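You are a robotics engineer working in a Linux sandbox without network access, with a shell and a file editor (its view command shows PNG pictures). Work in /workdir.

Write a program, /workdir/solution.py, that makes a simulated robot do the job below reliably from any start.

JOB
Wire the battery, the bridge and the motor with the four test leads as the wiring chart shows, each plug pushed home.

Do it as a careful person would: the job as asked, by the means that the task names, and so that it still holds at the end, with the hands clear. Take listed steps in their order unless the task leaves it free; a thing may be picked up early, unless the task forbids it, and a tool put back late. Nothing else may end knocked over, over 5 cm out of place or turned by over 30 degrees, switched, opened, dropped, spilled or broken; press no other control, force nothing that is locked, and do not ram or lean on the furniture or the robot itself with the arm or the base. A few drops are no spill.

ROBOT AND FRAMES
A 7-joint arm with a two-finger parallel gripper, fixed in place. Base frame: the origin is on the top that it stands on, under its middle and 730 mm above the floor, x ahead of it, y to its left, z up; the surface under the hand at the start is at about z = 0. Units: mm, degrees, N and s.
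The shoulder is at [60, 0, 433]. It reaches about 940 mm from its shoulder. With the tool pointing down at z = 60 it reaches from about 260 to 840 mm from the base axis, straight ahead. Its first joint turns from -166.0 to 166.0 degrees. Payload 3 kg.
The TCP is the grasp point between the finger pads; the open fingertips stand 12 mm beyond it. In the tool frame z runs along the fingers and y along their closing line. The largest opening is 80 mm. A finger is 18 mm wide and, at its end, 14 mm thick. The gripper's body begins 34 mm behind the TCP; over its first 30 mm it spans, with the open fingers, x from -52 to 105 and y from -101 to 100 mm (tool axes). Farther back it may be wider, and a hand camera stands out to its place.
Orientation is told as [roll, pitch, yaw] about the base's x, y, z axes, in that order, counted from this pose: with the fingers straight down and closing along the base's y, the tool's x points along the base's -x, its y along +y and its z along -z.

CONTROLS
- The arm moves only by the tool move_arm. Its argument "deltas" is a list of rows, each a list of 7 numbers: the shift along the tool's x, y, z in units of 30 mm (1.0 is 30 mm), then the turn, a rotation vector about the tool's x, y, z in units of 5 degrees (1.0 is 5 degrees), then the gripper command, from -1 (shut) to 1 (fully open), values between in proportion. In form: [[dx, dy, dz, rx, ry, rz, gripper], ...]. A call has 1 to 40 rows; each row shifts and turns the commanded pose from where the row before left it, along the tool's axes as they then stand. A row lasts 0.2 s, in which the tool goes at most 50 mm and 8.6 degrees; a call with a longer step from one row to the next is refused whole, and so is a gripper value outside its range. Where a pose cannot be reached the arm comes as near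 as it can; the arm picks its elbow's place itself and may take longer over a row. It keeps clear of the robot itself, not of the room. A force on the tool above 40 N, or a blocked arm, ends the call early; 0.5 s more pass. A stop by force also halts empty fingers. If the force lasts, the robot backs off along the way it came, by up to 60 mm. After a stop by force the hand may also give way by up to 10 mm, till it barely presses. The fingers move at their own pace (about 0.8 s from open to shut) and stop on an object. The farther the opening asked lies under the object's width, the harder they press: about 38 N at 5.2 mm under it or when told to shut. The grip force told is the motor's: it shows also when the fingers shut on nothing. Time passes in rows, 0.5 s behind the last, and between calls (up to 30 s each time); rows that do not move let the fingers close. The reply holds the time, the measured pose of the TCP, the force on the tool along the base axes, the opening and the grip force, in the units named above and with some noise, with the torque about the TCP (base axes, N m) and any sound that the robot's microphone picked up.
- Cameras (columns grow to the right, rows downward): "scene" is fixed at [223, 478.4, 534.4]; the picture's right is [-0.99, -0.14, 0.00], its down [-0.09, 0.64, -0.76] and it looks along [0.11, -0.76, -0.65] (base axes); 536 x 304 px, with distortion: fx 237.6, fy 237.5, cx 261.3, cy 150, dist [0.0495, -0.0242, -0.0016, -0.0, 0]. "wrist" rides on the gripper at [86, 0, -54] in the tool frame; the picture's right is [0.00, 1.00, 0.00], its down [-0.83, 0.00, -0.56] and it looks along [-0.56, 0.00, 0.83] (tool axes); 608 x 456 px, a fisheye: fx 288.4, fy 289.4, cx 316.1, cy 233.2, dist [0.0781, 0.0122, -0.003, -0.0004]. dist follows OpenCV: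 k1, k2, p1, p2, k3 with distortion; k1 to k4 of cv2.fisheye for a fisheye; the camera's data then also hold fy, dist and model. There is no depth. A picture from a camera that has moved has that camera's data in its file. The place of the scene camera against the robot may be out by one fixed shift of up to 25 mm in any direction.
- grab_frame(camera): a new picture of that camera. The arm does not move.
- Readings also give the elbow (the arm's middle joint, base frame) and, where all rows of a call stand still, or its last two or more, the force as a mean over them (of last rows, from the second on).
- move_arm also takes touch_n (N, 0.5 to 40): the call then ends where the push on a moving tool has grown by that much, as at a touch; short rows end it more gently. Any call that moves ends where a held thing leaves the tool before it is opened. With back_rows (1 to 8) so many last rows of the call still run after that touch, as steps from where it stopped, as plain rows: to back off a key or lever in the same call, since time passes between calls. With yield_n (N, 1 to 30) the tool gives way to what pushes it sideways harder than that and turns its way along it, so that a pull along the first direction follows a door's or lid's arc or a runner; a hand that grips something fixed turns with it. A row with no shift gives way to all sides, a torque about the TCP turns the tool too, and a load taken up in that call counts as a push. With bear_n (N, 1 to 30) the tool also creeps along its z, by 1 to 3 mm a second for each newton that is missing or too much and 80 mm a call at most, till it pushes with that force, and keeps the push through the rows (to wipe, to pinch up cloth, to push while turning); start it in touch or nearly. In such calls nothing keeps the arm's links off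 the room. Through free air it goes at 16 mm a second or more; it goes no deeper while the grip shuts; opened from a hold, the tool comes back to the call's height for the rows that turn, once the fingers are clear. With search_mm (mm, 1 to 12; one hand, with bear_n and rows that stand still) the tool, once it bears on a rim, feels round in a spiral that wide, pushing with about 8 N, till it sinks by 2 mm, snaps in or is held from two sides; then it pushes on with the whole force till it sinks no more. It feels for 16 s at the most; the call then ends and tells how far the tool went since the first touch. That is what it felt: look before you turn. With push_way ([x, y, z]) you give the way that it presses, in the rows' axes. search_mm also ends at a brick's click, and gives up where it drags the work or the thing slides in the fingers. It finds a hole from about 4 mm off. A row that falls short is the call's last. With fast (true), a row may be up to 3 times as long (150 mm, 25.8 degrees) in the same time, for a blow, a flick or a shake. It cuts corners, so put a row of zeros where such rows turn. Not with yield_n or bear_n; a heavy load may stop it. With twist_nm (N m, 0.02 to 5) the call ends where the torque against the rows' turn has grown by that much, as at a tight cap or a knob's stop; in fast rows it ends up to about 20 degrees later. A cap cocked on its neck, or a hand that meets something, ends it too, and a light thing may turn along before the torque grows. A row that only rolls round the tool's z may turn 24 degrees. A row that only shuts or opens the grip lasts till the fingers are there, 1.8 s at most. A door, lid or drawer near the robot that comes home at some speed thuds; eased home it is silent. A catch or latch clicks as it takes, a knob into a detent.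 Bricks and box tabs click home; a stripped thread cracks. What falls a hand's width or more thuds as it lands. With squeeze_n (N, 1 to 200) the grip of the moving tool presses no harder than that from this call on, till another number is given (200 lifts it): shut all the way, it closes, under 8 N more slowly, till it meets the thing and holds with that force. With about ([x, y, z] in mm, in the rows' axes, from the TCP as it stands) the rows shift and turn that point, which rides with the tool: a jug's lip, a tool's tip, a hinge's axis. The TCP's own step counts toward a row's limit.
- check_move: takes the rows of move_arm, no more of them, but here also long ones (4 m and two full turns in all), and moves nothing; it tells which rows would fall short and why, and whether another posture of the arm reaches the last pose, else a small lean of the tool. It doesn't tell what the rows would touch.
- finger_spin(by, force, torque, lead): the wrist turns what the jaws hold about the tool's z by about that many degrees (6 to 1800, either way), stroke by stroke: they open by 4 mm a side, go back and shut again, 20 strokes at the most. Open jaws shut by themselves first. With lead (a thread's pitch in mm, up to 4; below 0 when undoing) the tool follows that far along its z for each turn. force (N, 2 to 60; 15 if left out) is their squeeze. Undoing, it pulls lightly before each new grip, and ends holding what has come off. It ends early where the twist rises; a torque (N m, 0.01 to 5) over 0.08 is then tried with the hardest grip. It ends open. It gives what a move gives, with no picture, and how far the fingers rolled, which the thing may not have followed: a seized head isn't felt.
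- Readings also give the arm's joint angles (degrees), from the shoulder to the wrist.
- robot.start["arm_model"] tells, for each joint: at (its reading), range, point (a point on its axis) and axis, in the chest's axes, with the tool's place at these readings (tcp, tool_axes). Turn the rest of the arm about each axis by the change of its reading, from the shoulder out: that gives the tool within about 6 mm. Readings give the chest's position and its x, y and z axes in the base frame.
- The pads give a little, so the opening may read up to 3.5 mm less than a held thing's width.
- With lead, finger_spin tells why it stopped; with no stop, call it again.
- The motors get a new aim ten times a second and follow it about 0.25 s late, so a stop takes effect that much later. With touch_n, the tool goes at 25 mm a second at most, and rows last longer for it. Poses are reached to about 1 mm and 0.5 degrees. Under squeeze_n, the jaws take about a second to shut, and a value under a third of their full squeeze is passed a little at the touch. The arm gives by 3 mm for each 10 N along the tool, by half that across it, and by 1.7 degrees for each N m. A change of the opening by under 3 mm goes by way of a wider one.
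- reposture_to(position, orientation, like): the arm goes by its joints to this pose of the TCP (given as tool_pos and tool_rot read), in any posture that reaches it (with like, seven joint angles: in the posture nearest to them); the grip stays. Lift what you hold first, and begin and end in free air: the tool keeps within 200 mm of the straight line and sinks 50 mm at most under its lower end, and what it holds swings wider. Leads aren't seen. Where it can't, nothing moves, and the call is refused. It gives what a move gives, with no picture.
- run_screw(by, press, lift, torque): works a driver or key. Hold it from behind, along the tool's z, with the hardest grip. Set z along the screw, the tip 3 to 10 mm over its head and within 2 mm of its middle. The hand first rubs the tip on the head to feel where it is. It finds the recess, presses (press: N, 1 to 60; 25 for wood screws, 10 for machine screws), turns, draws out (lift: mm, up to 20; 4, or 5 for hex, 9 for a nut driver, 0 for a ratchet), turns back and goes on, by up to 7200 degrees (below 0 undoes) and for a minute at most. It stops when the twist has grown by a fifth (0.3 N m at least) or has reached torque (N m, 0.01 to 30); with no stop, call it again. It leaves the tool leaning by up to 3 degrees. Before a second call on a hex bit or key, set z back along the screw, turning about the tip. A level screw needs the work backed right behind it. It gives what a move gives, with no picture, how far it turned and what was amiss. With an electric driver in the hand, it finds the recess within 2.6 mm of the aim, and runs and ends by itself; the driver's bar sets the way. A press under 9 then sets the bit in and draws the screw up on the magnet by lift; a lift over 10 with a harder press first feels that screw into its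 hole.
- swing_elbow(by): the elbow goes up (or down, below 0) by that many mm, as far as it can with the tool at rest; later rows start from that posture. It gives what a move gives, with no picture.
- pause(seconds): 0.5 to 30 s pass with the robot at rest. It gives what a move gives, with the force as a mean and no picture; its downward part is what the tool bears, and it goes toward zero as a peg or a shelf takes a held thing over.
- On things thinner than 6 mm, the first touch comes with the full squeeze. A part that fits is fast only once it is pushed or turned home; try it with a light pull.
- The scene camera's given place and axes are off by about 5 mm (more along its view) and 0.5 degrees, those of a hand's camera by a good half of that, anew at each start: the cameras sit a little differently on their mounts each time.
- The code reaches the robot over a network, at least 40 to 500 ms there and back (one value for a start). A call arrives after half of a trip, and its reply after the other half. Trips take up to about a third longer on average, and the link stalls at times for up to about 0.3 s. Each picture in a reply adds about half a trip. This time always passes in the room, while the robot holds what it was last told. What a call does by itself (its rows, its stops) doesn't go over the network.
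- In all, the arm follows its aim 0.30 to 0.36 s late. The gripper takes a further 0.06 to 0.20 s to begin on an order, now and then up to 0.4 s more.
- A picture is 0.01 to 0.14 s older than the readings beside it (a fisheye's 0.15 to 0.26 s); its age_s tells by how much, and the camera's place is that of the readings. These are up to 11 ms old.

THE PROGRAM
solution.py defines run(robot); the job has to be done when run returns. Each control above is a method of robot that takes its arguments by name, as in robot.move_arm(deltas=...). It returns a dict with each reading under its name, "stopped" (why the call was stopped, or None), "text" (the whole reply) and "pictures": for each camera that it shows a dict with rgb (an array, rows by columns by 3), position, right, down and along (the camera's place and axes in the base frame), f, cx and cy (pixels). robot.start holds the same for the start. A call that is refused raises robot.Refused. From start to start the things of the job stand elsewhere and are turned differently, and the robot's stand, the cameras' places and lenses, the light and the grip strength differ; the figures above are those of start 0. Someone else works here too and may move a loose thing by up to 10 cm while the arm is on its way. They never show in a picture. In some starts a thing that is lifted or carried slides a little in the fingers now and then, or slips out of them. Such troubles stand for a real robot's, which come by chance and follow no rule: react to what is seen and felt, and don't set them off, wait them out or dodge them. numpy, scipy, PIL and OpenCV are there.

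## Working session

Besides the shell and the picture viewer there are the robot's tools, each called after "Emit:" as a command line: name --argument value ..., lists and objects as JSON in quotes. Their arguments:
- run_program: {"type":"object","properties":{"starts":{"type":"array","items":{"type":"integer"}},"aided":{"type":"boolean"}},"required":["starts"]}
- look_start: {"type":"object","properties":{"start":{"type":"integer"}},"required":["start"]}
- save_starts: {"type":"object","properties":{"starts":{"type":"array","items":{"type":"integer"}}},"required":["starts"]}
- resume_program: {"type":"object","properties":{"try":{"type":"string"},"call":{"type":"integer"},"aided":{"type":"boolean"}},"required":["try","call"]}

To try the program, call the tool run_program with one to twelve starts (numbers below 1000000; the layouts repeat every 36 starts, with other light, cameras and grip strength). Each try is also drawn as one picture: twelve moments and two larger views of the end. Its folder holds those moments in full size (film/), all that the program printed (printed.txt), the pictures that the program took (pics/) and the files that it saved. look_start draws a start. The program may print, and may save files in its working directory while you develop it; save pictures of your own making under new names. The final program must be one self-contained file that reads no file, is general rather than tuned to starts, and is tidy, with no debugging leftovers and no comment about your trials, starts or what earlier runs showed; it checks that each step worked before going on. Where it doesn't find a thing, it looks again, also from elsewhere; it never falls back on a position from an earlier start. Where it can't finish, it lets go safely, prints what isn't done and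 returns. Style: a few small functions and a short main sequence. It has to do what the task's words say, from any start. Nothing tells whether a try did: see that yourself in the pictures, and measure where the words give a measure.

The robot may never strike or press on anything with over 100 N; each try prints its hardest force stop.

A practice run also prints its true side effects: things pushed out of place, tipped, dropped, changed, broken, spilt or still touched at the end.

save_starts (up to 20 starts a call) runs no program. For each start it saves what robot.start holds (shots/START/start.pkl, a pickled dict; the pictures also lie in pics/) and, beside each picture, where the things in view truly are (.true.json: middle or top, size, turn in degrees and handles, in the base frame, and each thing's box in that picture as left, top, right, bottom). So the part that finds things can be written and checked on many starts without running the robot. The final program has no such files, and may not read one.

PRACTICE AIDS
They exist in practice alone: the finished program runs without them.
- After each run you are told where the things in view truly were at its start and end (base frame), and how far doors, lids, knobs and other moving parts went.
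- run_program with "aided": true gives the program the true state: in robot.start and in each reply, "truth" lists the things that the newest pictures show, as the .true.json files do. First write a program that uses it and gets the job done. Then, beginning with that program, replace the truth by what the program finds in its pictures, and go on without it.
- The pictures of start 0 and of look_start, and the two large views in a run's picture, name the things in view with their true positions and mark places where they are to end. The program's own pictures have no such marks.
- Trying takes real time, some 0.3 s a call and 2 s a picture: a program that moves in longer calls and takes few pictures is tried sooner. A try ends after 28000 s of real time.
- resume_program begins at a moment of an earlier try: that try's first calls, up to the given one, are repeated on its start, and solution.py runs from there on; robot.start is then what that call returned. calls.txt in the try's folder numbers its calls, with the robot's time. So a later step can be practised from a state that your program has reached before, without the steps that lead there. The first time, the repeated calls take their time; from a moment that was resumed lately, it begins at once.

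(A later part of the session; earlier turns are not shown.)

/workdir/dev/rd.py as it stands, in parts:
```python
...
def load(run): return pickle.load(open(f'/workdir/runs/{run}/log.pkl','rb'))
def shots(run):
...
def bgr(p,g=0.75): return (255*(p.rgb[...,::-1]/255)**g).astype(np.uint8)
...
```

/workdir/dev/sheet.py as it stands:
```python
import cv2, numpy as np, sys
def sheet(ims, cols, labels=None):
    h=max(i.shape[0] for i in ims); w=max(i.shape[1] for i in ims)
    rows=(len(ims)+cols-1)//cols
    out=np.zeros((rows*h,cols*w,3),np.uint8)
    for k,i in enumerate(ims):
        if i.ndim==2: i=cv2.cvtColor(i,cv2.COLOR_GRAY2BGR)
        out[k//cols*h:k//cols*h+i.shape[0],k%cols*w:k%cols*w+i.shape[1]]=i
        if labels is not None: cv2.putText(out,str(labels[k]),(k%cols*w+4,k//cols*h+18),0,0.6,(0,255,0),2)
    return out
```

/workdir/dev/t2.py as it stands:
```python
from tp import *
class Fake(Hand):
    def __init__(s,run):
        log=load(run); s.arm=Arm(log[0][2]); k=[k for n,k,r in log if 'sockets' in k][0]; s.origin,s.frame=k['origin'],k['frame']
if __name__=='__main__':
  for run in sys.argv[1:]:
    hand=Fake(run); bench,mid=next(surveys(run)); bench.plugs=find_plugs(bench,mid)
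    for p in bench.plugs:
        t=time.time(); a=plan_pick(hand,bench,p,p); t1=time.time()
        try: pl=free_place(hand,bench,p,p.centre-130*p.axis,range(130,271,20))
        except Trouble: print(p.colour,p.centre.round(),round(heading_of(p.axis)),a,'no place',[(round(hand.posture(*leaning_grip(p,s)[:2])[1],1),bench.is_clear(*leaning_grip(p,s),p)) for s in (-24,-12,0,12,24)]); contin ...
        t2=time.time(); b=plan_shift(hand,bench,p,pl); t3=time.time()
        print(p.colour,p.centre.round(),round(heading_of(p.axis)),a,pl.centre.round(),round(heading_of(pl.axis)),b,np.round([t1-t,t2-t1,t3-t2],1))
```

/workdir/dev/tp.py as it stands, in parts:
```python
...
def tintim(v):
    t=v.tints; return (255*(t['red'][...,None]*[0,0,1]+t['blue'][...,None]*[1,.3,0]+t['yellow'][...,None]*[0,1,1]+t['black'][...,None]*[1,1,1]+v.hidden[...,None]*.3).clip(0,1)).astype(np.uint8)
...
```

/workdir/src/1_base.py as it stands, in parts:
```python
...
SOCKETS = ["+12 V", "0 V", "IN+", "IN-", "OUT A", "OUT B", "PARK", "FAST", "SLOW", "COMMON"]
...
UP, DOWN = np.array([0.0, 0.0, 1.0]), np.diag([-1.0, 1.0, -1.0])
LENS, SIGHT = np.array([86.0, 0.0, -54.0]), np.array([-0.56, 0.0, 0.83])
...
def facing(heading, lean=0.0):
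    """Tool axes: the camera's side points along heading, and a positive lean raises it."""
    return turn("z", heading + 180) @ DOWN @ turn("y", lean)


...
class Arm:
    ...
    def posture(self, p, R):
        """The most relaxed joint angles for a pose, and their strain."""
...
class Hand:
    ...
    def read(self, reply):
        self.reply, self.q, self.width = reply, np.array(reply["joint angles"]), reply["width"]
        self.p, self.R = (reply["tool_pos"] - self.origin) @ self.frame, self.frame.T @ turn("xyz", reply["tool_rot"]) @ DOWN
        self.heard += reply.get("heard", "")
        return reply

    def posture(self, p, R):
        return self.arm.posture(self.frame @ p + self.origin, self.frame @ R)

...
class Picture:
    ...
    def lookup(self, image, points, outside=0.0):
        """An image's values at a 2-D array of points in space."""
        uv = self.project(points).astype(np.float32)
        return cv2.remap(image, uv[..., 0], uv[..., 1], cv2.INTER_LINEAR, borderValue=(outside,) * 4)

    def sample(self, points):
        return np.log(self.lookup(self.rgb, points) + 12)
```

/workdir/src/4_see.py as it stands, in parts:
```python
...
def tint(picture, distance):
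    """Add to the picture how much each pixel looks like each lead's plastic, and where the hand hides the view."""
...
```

View /workdir/dev/a.png

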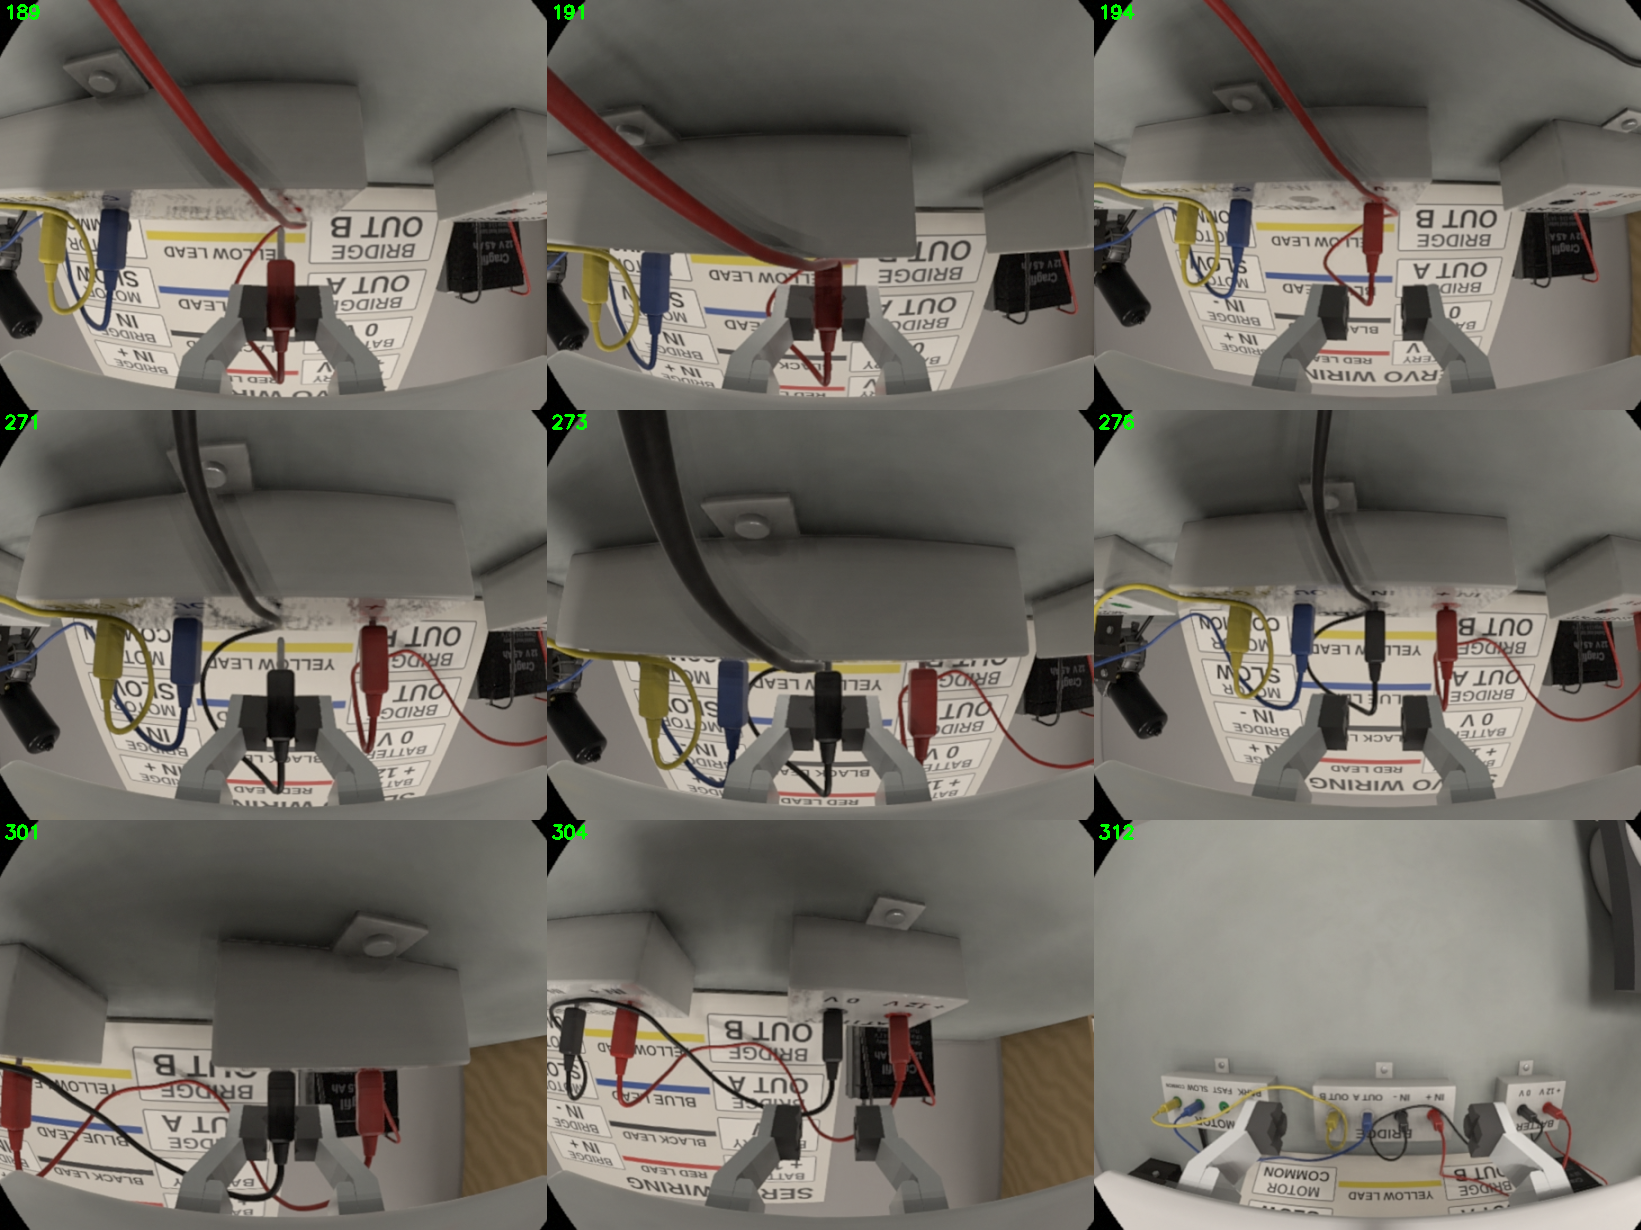

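```bash
cd /workdir/dev; cat > inh.py <<'E'
from rd import *
np.set_printoptions(suppress=True,precision=1,linewidth=200)
for run in sys.argv[1:]:
    out=[]; 
    for p in shots(run):
        if 8<p.opening<13 and p.truth:
            o,F=p.k['origin'],p.k['frame']
            T=[((((np.array(t['centre'])-o)@F)-p.tcp)@p.tool,t) for t in p.truth if 'plug' in t['name']]
            if not T: continue
            v,t=min(T,key=lambda a:np.linalg.norm(a[0])); lean=np.degrees(np.arcsin(p.tool[2,0]))
            if abs(abs(lean)-45)>3: continue
            s=(v[0]+v[2])*.7071; n=(v[2]-v[0])*.7071
            out.append(('\n  ' if lean>0 else '')+f"{p.i}:{t['name'][:3]} s{s:.1f} n{n:.1f} t{t['tilt']}")
    print(run,*out)
E
python inh.py 014_start0 014_start19 014_start4 014_start9 014_start28 014_start13; python -c "
from rd import *
L=[]
for run,ids in (('014_start13',None),('014_start28',None)):
    t=open(f'/workdir/runs/{run}/trace.txt').read().split('\n')
    print(run,[t[k-1].split()[0] for k,l in enumerate(t) if l.startswith('close') and float(l.split()[-1])<0.75], [(t[k-1].split()[0],l) for k,l in enumerate(t) if l.startswith('plugs')][-4:])
"
```

```text
014_start0 
  23:blu s9.8 n10.3 t90 35:blu s9.9 n10.2 t1 37:blu s9.9 n10.5 t1 
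  72:blu s8.5 n10.4 t90 80:blu s8.8 n10.0 t1 82:blu s8.9 n10.1 t0 
  99:yel s11.6 n10.0 t91 111:yel s11.2 n9.7 t1 113:yel s11.5 n9.7 t0 
  148:yel s11.2 n9.9 t90 155:yel s10.7 n10.0 t1 157:yel s10.9 n10.2 t1 
  175:red s9.9 n10.4 t90 189:red s10.4 n10.3 t1 191:red s9.8 n10.4 t0 
  227:red s10.7 n9.4 t87 236:red s11.0 n9.2 t3 238:red s10.9 n9.6 t3 
  256:bla s10.5 n10.0 t90 271:bla s10.6 n10.1 t1 273:bla s9.2 n9.9 t1 
  291:bla s13.7 n9.3 t89 299:bla s13.4 n9.5 t1 301:bla s14.0 n9.4 t2
014_start19 
  26:blu s10.5 n10.9 t89 39:blu s10.2 n10.4 t1 41:blu s10.6 n11.0 t1 
  75:blu s11.3 n10.4 t90 82:blu s11.4 n10.3 t1 84:blu s11.2 n10.0 t1 
  101:yel s11.4 n10.3 t90 113:yel s10.7 n10.2 t1 115:yel s11.2 n9.9 t0 
  132:yel s14.4 n10.2 t90 
  152:yel s11.0 n10.3 t91 
  172:yel s9.8 n10.3 t91 
  192:yel s11.6 n9.6 t90 
  213:red s12.4 n10.2 t91 228:red s12.6 n10.0 t1 230:red s12.2 n9.7 t1 
  266:red s12.0 n10.0 t90 274:red s11.9 n9.6 t1 276:red s11.9 n10.2 t0
014_start4 
  23:blu s9.6 n10.0 t90 35:blu s10.1 n9.2 t3 37:blu s10.5 n9.3 t2 
  72:blu s13.3 n10.7 t90 79:blu s14.2 n9.0 t6 81:blu s14.1 n9.0 t5 83:blu s14.7 n9.0 t3
014_start9 
  23:blu s10.6 n8.8 t90 36:blu s10.4 n8.8 t0 38:blu s10.4 n8.9 t1 
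  73:blu s12.3 n10.7 t90 80:blu s12.5 n10.6 t1 82:blu s12.4 n10.5 t0 
  116:yel s9.4 n9.7 t90 128:yel s9.7 n10.0 t1 130:yel s9.8 n10.0 t0 
  147:yel s10.7 n8.7 t96 154:yel s11.2 n9.5 t6 156:yel s10.4 n9.2 t6 158:yel s9.5 n5.7 t22 
  178:yel s10.9 n9.8 t90 185:yel s10.4 n9.9 t1 187:yel s10.8 n10.1 t1
014_start28 
  43:blu s9.4 n10.5 t90 56:blu s9.9 n10.8 t0 58:blu s9.8 n10.6 t1 
  96:blu s9.7 n9.7 t90 104:blu s10.5 n9.7 t2 106:blu s10.2 n9.1 t1 
  124:yel s10.6 n10.4 t90 136:yel s10.7 n9.9 t1 138:yel s10.8 n10.3 t1 
  156:yel s12.2 n9.9 t90 163:yel s12.4 n10.0 t1 165:yel s12.0 n10.0 t1 167:yel s12.0 n9.8 t1 
  188:yel s10.5 n10.2 t90 195:yel s11.4 n9.6 t5 197:yel s11.4 n9.4 t5 199:yel s11.5 n9.4 t5 
  221:yel s9.9 n8.3 t84 228:yel s10.3 n9.3 t6 230:yel s10.3 n8.9 t5 232:yel s10.2 n8.8 t5 
  271:red s9.5 n10.4 t90 285:red s9.7 n9.7 t1 287:red s10.0 n10.2 t0 
  321:red s13.0 n9.5 t90 330:red s13.2 n9.9 t0 332:red s12.8 n9.6 t0 
  368:bla s10.8 n9.5 t90 382:bla s11.0 n9.1 t1 384:bla s10.9 n9.0 t0
014_start13 
  23:blu s9.1 n9.8 t90 35:blu s9.2 n10.1 t1 37:blu s9.8 n10.0 t1 
  71:blu s9.8 n10.3 t90 79:blu s9.3 n10.4 t0 81:blu s9.5 n10.3 t0 
  98:yel s9.2 n9.6 t90 110:yel s10.2 n9.3 t5 112:yel s10.0 n8.9 t5 114:yel s10.0 n9.4 t2 
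  149:yel s10.8 n9.8 t91 156:yel s10.7 n9.4 t1 158:yel s10.9 n9.9 t1 
  197:red s11.4 n9.8 t90 209:red s11.2 n9.5 t5 211:red s11.1 n10.1 t3 
  251:red s9.5 n9.9 t91 259:red s9.1 n9.8 t1 261:red s9.7 n9.7 t1 
  311:bla s10.8 n10.3 t90 324:bla s11.0 n9.8 t1 326:bla s11.1 n9.2 t0
014_start13 ['297', '307', '360', '371', '382'] [('337', 'plugs bla[ 210 -195    6]-76/0.71'), ('356', 'plugs bla[ 201 -248    6]-88/0.74'), ('367', 'plugs bla[ 201 -248    6]-88/0.73'), ('378', 'plugs bla[ 201 -248    6]-88/0.73')]
014_start28 ['364'] [('394', 'plugs bla[ 237 -178    6]-86/0.69 yel[ 393 -239    9]-72/0.89'), ('411', 'plugs bla[206  -8  62]-118/0.61 yel[ 393 -239    9]-72/0.90'), ('417', 'plugs bla[202  61  25]56/0.61 yel[ 395 -240    6]-76/0.86'), ('423', 'plugs bla[143  44   6]-103/0.60 yel[ 393 -239   10]-73/0.89')]
```

```bash
cd /workdir/dev; python -c "
from tp import *
ims=[]
for run,i,d in (('014_start13',297,150),('014_start13',360,150),('014_start28',409,340),('014_start28',411,340)):
    p=[p for p in shots(run) if p.i==i][0]; tint(p,d); ims+=[bgr(p),tintim(p)]
cv2.imwrite('a.png',sheet([cv2.resize(i,None,fx=.75,fy=.75) for i in ims],4))
"
```

```text
(no output)
```

View /workdir/dev/a.png

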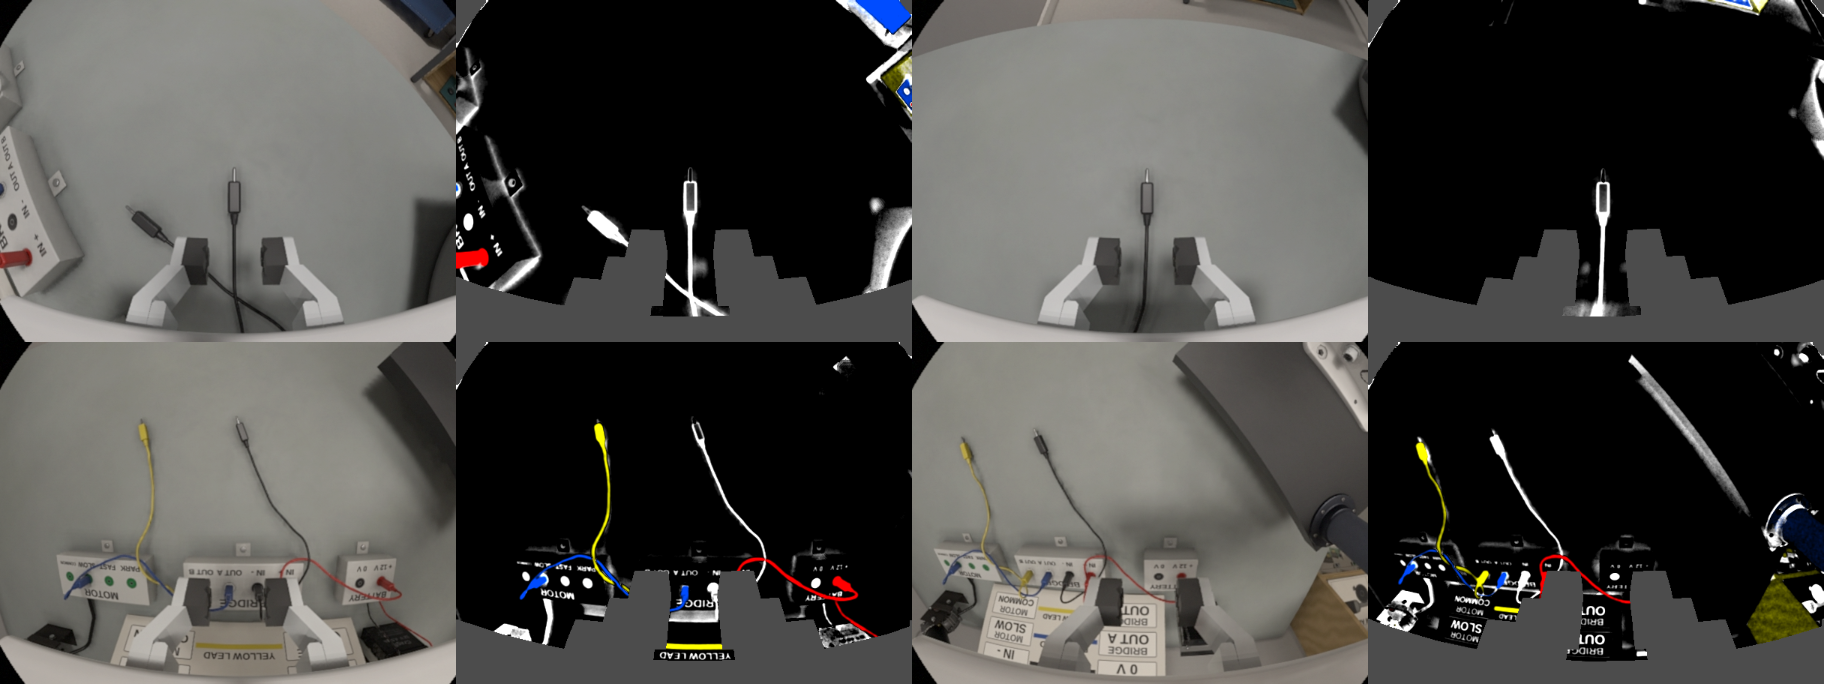

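```bash
cd /workdir/dev; cat > reach.py <<'E'
from t2 import *
hand=Fake('014_start0'); hand.frame=np.eye(3)
X=dict(zip(SOCKETS,[0,42,168,210,252,294,408,450,492,534]))
held=np.array([-1.4,0,12.6])
for by in (-180,-390):
    hand.origin=np.array([222,-by,0.])
    print('base',by, list(range(-140,-39,10)))
    for s in ('+12 V','0 V','IN+','IN-','OUT A','OUT B','SLOW','COMMON'):
        row=[]
        for h in range(-140,-39,10):
            R=facing(h,-45); p=np.array([X[s],0,55.])-R@held
            q,st=hand.posture(p,R); q2,st2=hand.posture(p+75*UP-45*R[:,2]*[1,1,0],R)
            row.append(f'{min(st,9):.1f}/{min(st2,9):.1f}({q[3]:.0f},{q[5]:.0f})')
        print(f'{s:6}',*row)
hand=Fake('014_start9')
for lens,lean in (((60,-270,340),8),((240,-140,340),28)):
    R=facing(-90,lean); print(hand.posture(lens-R@LENS,R))
E
python reach.py; grep -m1 -B4 "TROUBLE the arm" ../runs/014_start9/trace.txt | cut -c1-200
```

```text
base -180 [-140, -130, -120, -110, -100, -90, -80, -70, -60, -50, -40]
+12 V  5.8/9.0(170,57) 9.0/9.0(171,64) 7.2/9.0(172,67) 5.3/9.0(171,69) 4.0/9.0(169,66) 3.4/9.0(166,63) 3.0/3.4(164,59) 2.0/2.9(160,-16) 1.7/2.3(160,9) 1.5/1.7(157,36) 1.0/1.3(156,36)
0 V    9.0/9.0(168,59) 9.0/9.0(167,58) 5.3/9.0(167,61) 3.6/9.0(166,61) 2.9/5.9(164,60) 2.5/3.2(161,58) 2.0/2.5(158,49) 1.4/1.9(157,4) 1.1/1.4(154,43) 0.7/1.0(153,37) 0.5/0.6(151,39)
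IN+    9.0/5.9(158,63) 3.1/3.3(153,51) 1.7/2.2(151,49) 1.2/1.7(149,46) 1.0/1.3(147,44) 0.7/0.9(145,43) 0.6/0.6(143,43) 0.4/0.3(141,43) 0.3/0.2(138,45) 0.2/0.2(135,48) 0.2/0.1(133,49)
IN-    4.4/4.3(147,45) 2.3/2.2(147,46) 1.3/1.5(145,43) 1.0/1.2(143,43) 0.8/0.8(141,42) 0.7/0.6(139,42) 0.5/0.4(137,43) 0.4/0.3(134,45) 0.3/0.2(132,47) 0.2/0.1(129,50) 0.1/0.1(126,53)
OUT A  3.6/3.1(141,43) 1.8/1.5(140,42) 1.2/1.1(139,41) 1.0/0.8(137,40) 0.8/0.6(135,40) 0.6/0.5(133,42) 0.4/0.3(131,43) 0.3/0.2(128,46) 0.2/0.2(125,50) 0.2/0.1(121,53) 0.1/0.1(118,57)
OUT B  2.9/2.3(135,40) 1.5/1.2(134,38) 1.1/1.0(132,37) 0.9/0.7(131,37) 0.7/0.6(129,39) 0.5/0.4(127,41) 0.4/0.3(124,44) 0.3/0.2(121,48) 0.2/0.2(117,52) 0.1/0.1(113,56) 0.1/0.1(109,61)
SLOW   1.1/1.1(97,21) 0.8/0.8(98,23) 0.6/0.6(97,26) 0.5/0.4(96,33) 0.4/0.3(93,40) 0.3/0.2(88,48) 0.2/0.2(82,55) 0.1/0.1(74,64) 0.1/0.1(64,73) 0.3/0.1(50,83) 9.0/9.0(22,99)
COMMON 0.9/0.9(88,18) 0.7/0.7(89,23) 0.5/0.5(89,27) 0.4/0.4(86,35) 0.3/0.3(82,43) 0.2/0.2(76,50) 0.2/0.2(67,60) 0.3/0.1(55,71) 2.0/0.8(26,87) 9.0/9.0(42,86) 9.0/9.0(41,91)
base -390 [-140, -130, -120, -110, -100, -90, -80, -70, -60, -50, -40]
+12 V  1.8/1.9(144,42) 3.6/3.4(146,45) 9.0/9.0(146,41) 9.0/9.0(148,48) 9.0/4.6(153,61) 2.5/2.3(146,45) 1.4/1.5(144,43) 1.1/1.1(142,42) 0.9/0.8(140,41) 0.7/0.6(138,41) 0.5/0.4(136,42)
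0 V    2.6/2.3(141,39) 9.0/4.6(141,36) 9.0/9.0(144,42) 9.0/6.5(148,51) 3.4/3.0(143,43) 1.7/1.5(142,43) 1.2/1.2(140,42) 1.0/0.9(138,40) 0.8/0.6(137,40) 0.6/0.5(135,42) 0.4/0.3(132,43)
IN+    8.2/4.9(135,51) 9.0/5.7(131,35) 4.6/4.0(132,39) 2.4/1.9(131,37) 1.3/1.2(130,36) 1.0/0.9(128,35) 0.8/0.7(127,36) 0.6/0.5(125,39) 0.5/0.4(123,41) 0.3/0.3(120,45) 0.2/0.2(117,49)
IN-    7.5/5.4(130,45) 5.8/4.9(129,44) 3.5/2.9(127,37) 1.8/1.4(126,34) 1.2/1.1(124,33) 0.9/0.8(123,33) 0.7/0.6(122,36) 0.5/0.4(120,38) 0.4/0.3(117,43) 0.3/0.2(114,47) 0.2/0.2(110,53)
OUT A  5.8/4.9(122,36) 4.5/3.9(122,36) 2.6/2.1(120,32) 1.3/1.2(120,31) 1.0/0.9(119,33) 0.8/0.7(118,35) 0.6/0.5(116,37) 0.5/0.4(114,40) 0.3/0.3(111,45) 0.2/0.2(107,50) 0.2/0.1(102,55)
OUT B  5.0/4.3(117,35) 3.5/3.0(115,31) 1.8/1.5(114,29) 1.2/1.1(113,29) 0.9/0.8(113,31) 0.7/0.6(112,33) 0.5/0.5(110,36) 0.4/0.3(107,41) 0.3/0.2(104,47) 0.2/0.2(99,52) 0.1/0.1(93,59)
SLOW   1.2/1.2(72,6) 0.9/0.9(76,9) 0.7/0.7(78,14) 0.5/0.5(79,23) 0.4/0.4(77,29) 0.3/0.3(73,38) 0.2/0.2(66,48) 0.4/0.2(54,60) 2.2/0.2(26,76) 9.0/9.0(40,77) 9.0/9.0(40,83)
COMMON 0.7/0.8(78,-15) 0.6/0.6(67,8) 0.5/0.5(69,15) 0.4/0.4(68,24) 0.3/0.3(64,34) 0.4/0.2(57,44) 0.8/0.2(43,56) 9.0/0.6(28,67) 9.0/9.0(39,71) 9.0/9.0(39,78) 9.0/9.0(38,84)
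(array([ 43.1, -60.4, -44.4, 172. , -51.5,  64.8, -42.4]), np.float64(inf))
(array([ 28.8,   4.9,  -1.3, 141.4, -31.8,  52. , -38.7]), np.float64(0.07087829226477091))
== IN+
193 359.4 repo  [613.1,165.9,201.3] [16.9,-3.3,93.5] F[-0.5,0.2,0.1] w21.4/0 q[11,32,4,108,5,57,-82]  
194 361.4 repo  [461.4,144.0,252.4] [0.0,28.2,89.8] F[-0.2,-0.5,0.3] w21.4/0 q[27,5,0,141,-32,52,-38]  
195 grab_frame {'camera': 'wrist'} taken
TROUBLE the arm did not get to its place
```

```bash
cd /workdir/dev; cat > sh.py <<'E'
from rd import *
def retreats(run):
    P=shots(run); S=[k for n,k,r in load(run) if 'sockets' in k][0]['sockets']
    for a,b in zip(P,P[1:]):
        if 8<a.opening<13 and 19<b.opening<24 and b.i-a.i<=4 and 90<b.tcp[2]<110:
            j=np.abs(S[:,0]-a.tcp[0]).argmin(); o,F=b.k['origin'],b.k['frame']
            z=[t['centre'][2] for t in b.truth or [] if 'plug' in t['name'] and np.linalg.norm(((np.array(t['centre'])-o)@F-S[j])[:2])<5]
            yield b,SOCKETS[j],S[j],z
def crop(p,s):
    across=np.cross(s-p.position,UP); across/=np.linalg.norm(across)
    z,t=np.meshgrid(np.arange(50,-6,-.33),np.arange(-14,14,.33),indexing='ij')
    return p.lookup(p.rgb,s+z[...,None]*UP+t[...,None]*across)
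if __name__=='__main__':
    ims=[];lab=[]
    for run in sys.argv[1:]:
        for p,name,s,z in retreats(run):
            im=(255*(crop(p,s)[...,::-1]/255)**.7).astype(np.uint8); im[int(20/.33),:12]=(0,255,0); im[int(50/.33),:12]=(0,255,0); ims.append(im); lab.append(f'{z[0]:.0f} {s[2]:.1f}')
    cv2.imwrite('a.png',sheet(ims,16,lab))
E
python sh.py 014_start0 014_start19 014_start4 014_start9 014_start28 014_start13
```

```text
(no output)
```

View /workdir/dev/a.png

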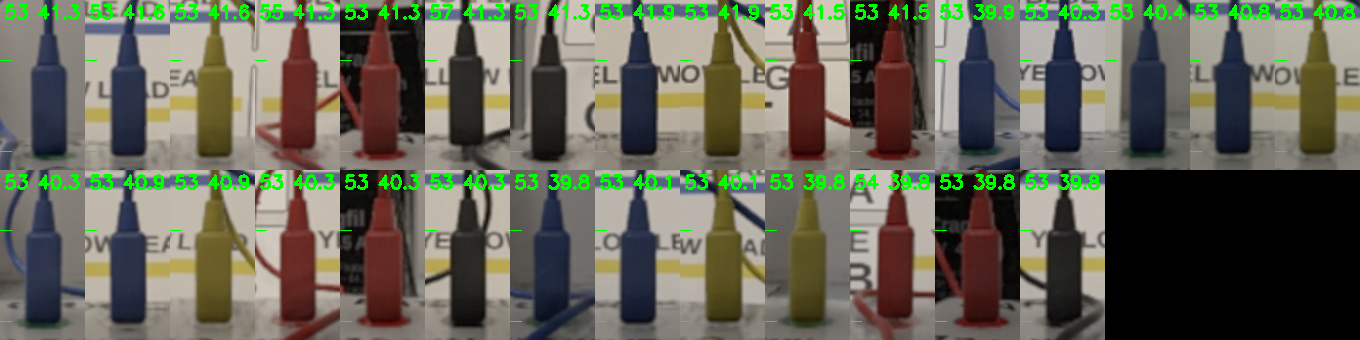

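```bash
cd /workdir/src; cat >> 4_see.py <<'E'


def plug_height(picture, socket, step=0.25):
    """How far the plug in this socket stands above its seat, by its shoulders in a level view; None if none stands there."""
    across = np.cross(socket - picture.position, UP)
    z, t = np.meshgrid(np.arange(14, 56, step), np.arange(-14, 14.1, step), indexing="ij")
    view = picture.sample(socket + z[..., None] * UP + t[..., None] * across / np.linalg.norm(across))
    unlike = view - np.median(view[(np.abs(t) < 4) & (z < 26)], 0)
    unlike = np.linalg.norm(unlike - 0.5 * unlike.mean(-1, keepdims=True), axis=-1).clip(0, 0.4) / 0.4
    z, t = np.meshgrid(np.arange(-6, 6.1, step), np.arange(-10, 10.1, step), indexing="ij")
    shoulders = ((np.abs(t) > 4.2) & (np.abs(t) < 5.6) & (np.abs(z) < 3)) * np.sign(z)
    flanks = (z < -1) * (1.0 * (np.abs(t) > 8.5) / 1.5 - (np.abs(t) < 5.5) / 5.5)
    score = cv2.matchTemplate(unlike, sum(share * part / part.clip(0).sum() for share, part in ((0.7, shoulders), (0.3, flanks))).astype(np.float32), cv2.TM_CCORR)
    row = score.max(1).argmax()
    return (20 + row * step - 29.3, score.max()) 
E
cd ../dev; cat > sh2.py <<'E'
from sh import *
for run in sys.argv[1:]:
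    print(run,*[f"{name}:{z[0]-53:.0f}/{h:.1f}({sc:.2f})" for p,name,s,z in retreats(run) for h,sc in [plug_height(p,s)]])
E
python sh2.py 014_start0 014_start19 014_start4 014_start9 014_start28 014_start13
```

```text
014_start0 SLOW:0/-2.3(0.69) OUT A:0/-2.6(0.62) OUT B:0/-2.8(0.65) IN+:2/0.2(0.61) +12 V:0/-1.6(0.65) IN-:4/0.9(0.61) 0 V:0/-2.6(0.68)
014_start19 OUT A:0/-1.3(0.68) OUT B:0/-1.8(0.76) IN+:0/-1.3(0.65) +12 V:0/-1.6(0.69)
014_start4 SLOW:0/0.4(0.75) OUT A:0/-0.3(0.76)
014_start9 SLOW:0/-0.6(0.68) OUT A:0/-1.1(0.73) OUT B:0/-1.3(0.68)
014_start28 SLOW:0/-0.8(0.66) OUT A:0/-1.3(0.69) OUT B:0/-1.8(0.52) IN+:0/-0.6(0.62) +12 V:0/-0.3(0.66) IN-:0/-0.6(0.62)
014_start13 SLOW:0/-0.6(0.74) OUT A:0/-0.8(0.74) OUT B:0/-0.6(0.68) COMMON:0/-0.8(0.69) IN+:1/0.9(0.63) +12 V:0/-0.1(0.63) IN-:0/-0.6(0.66)
```

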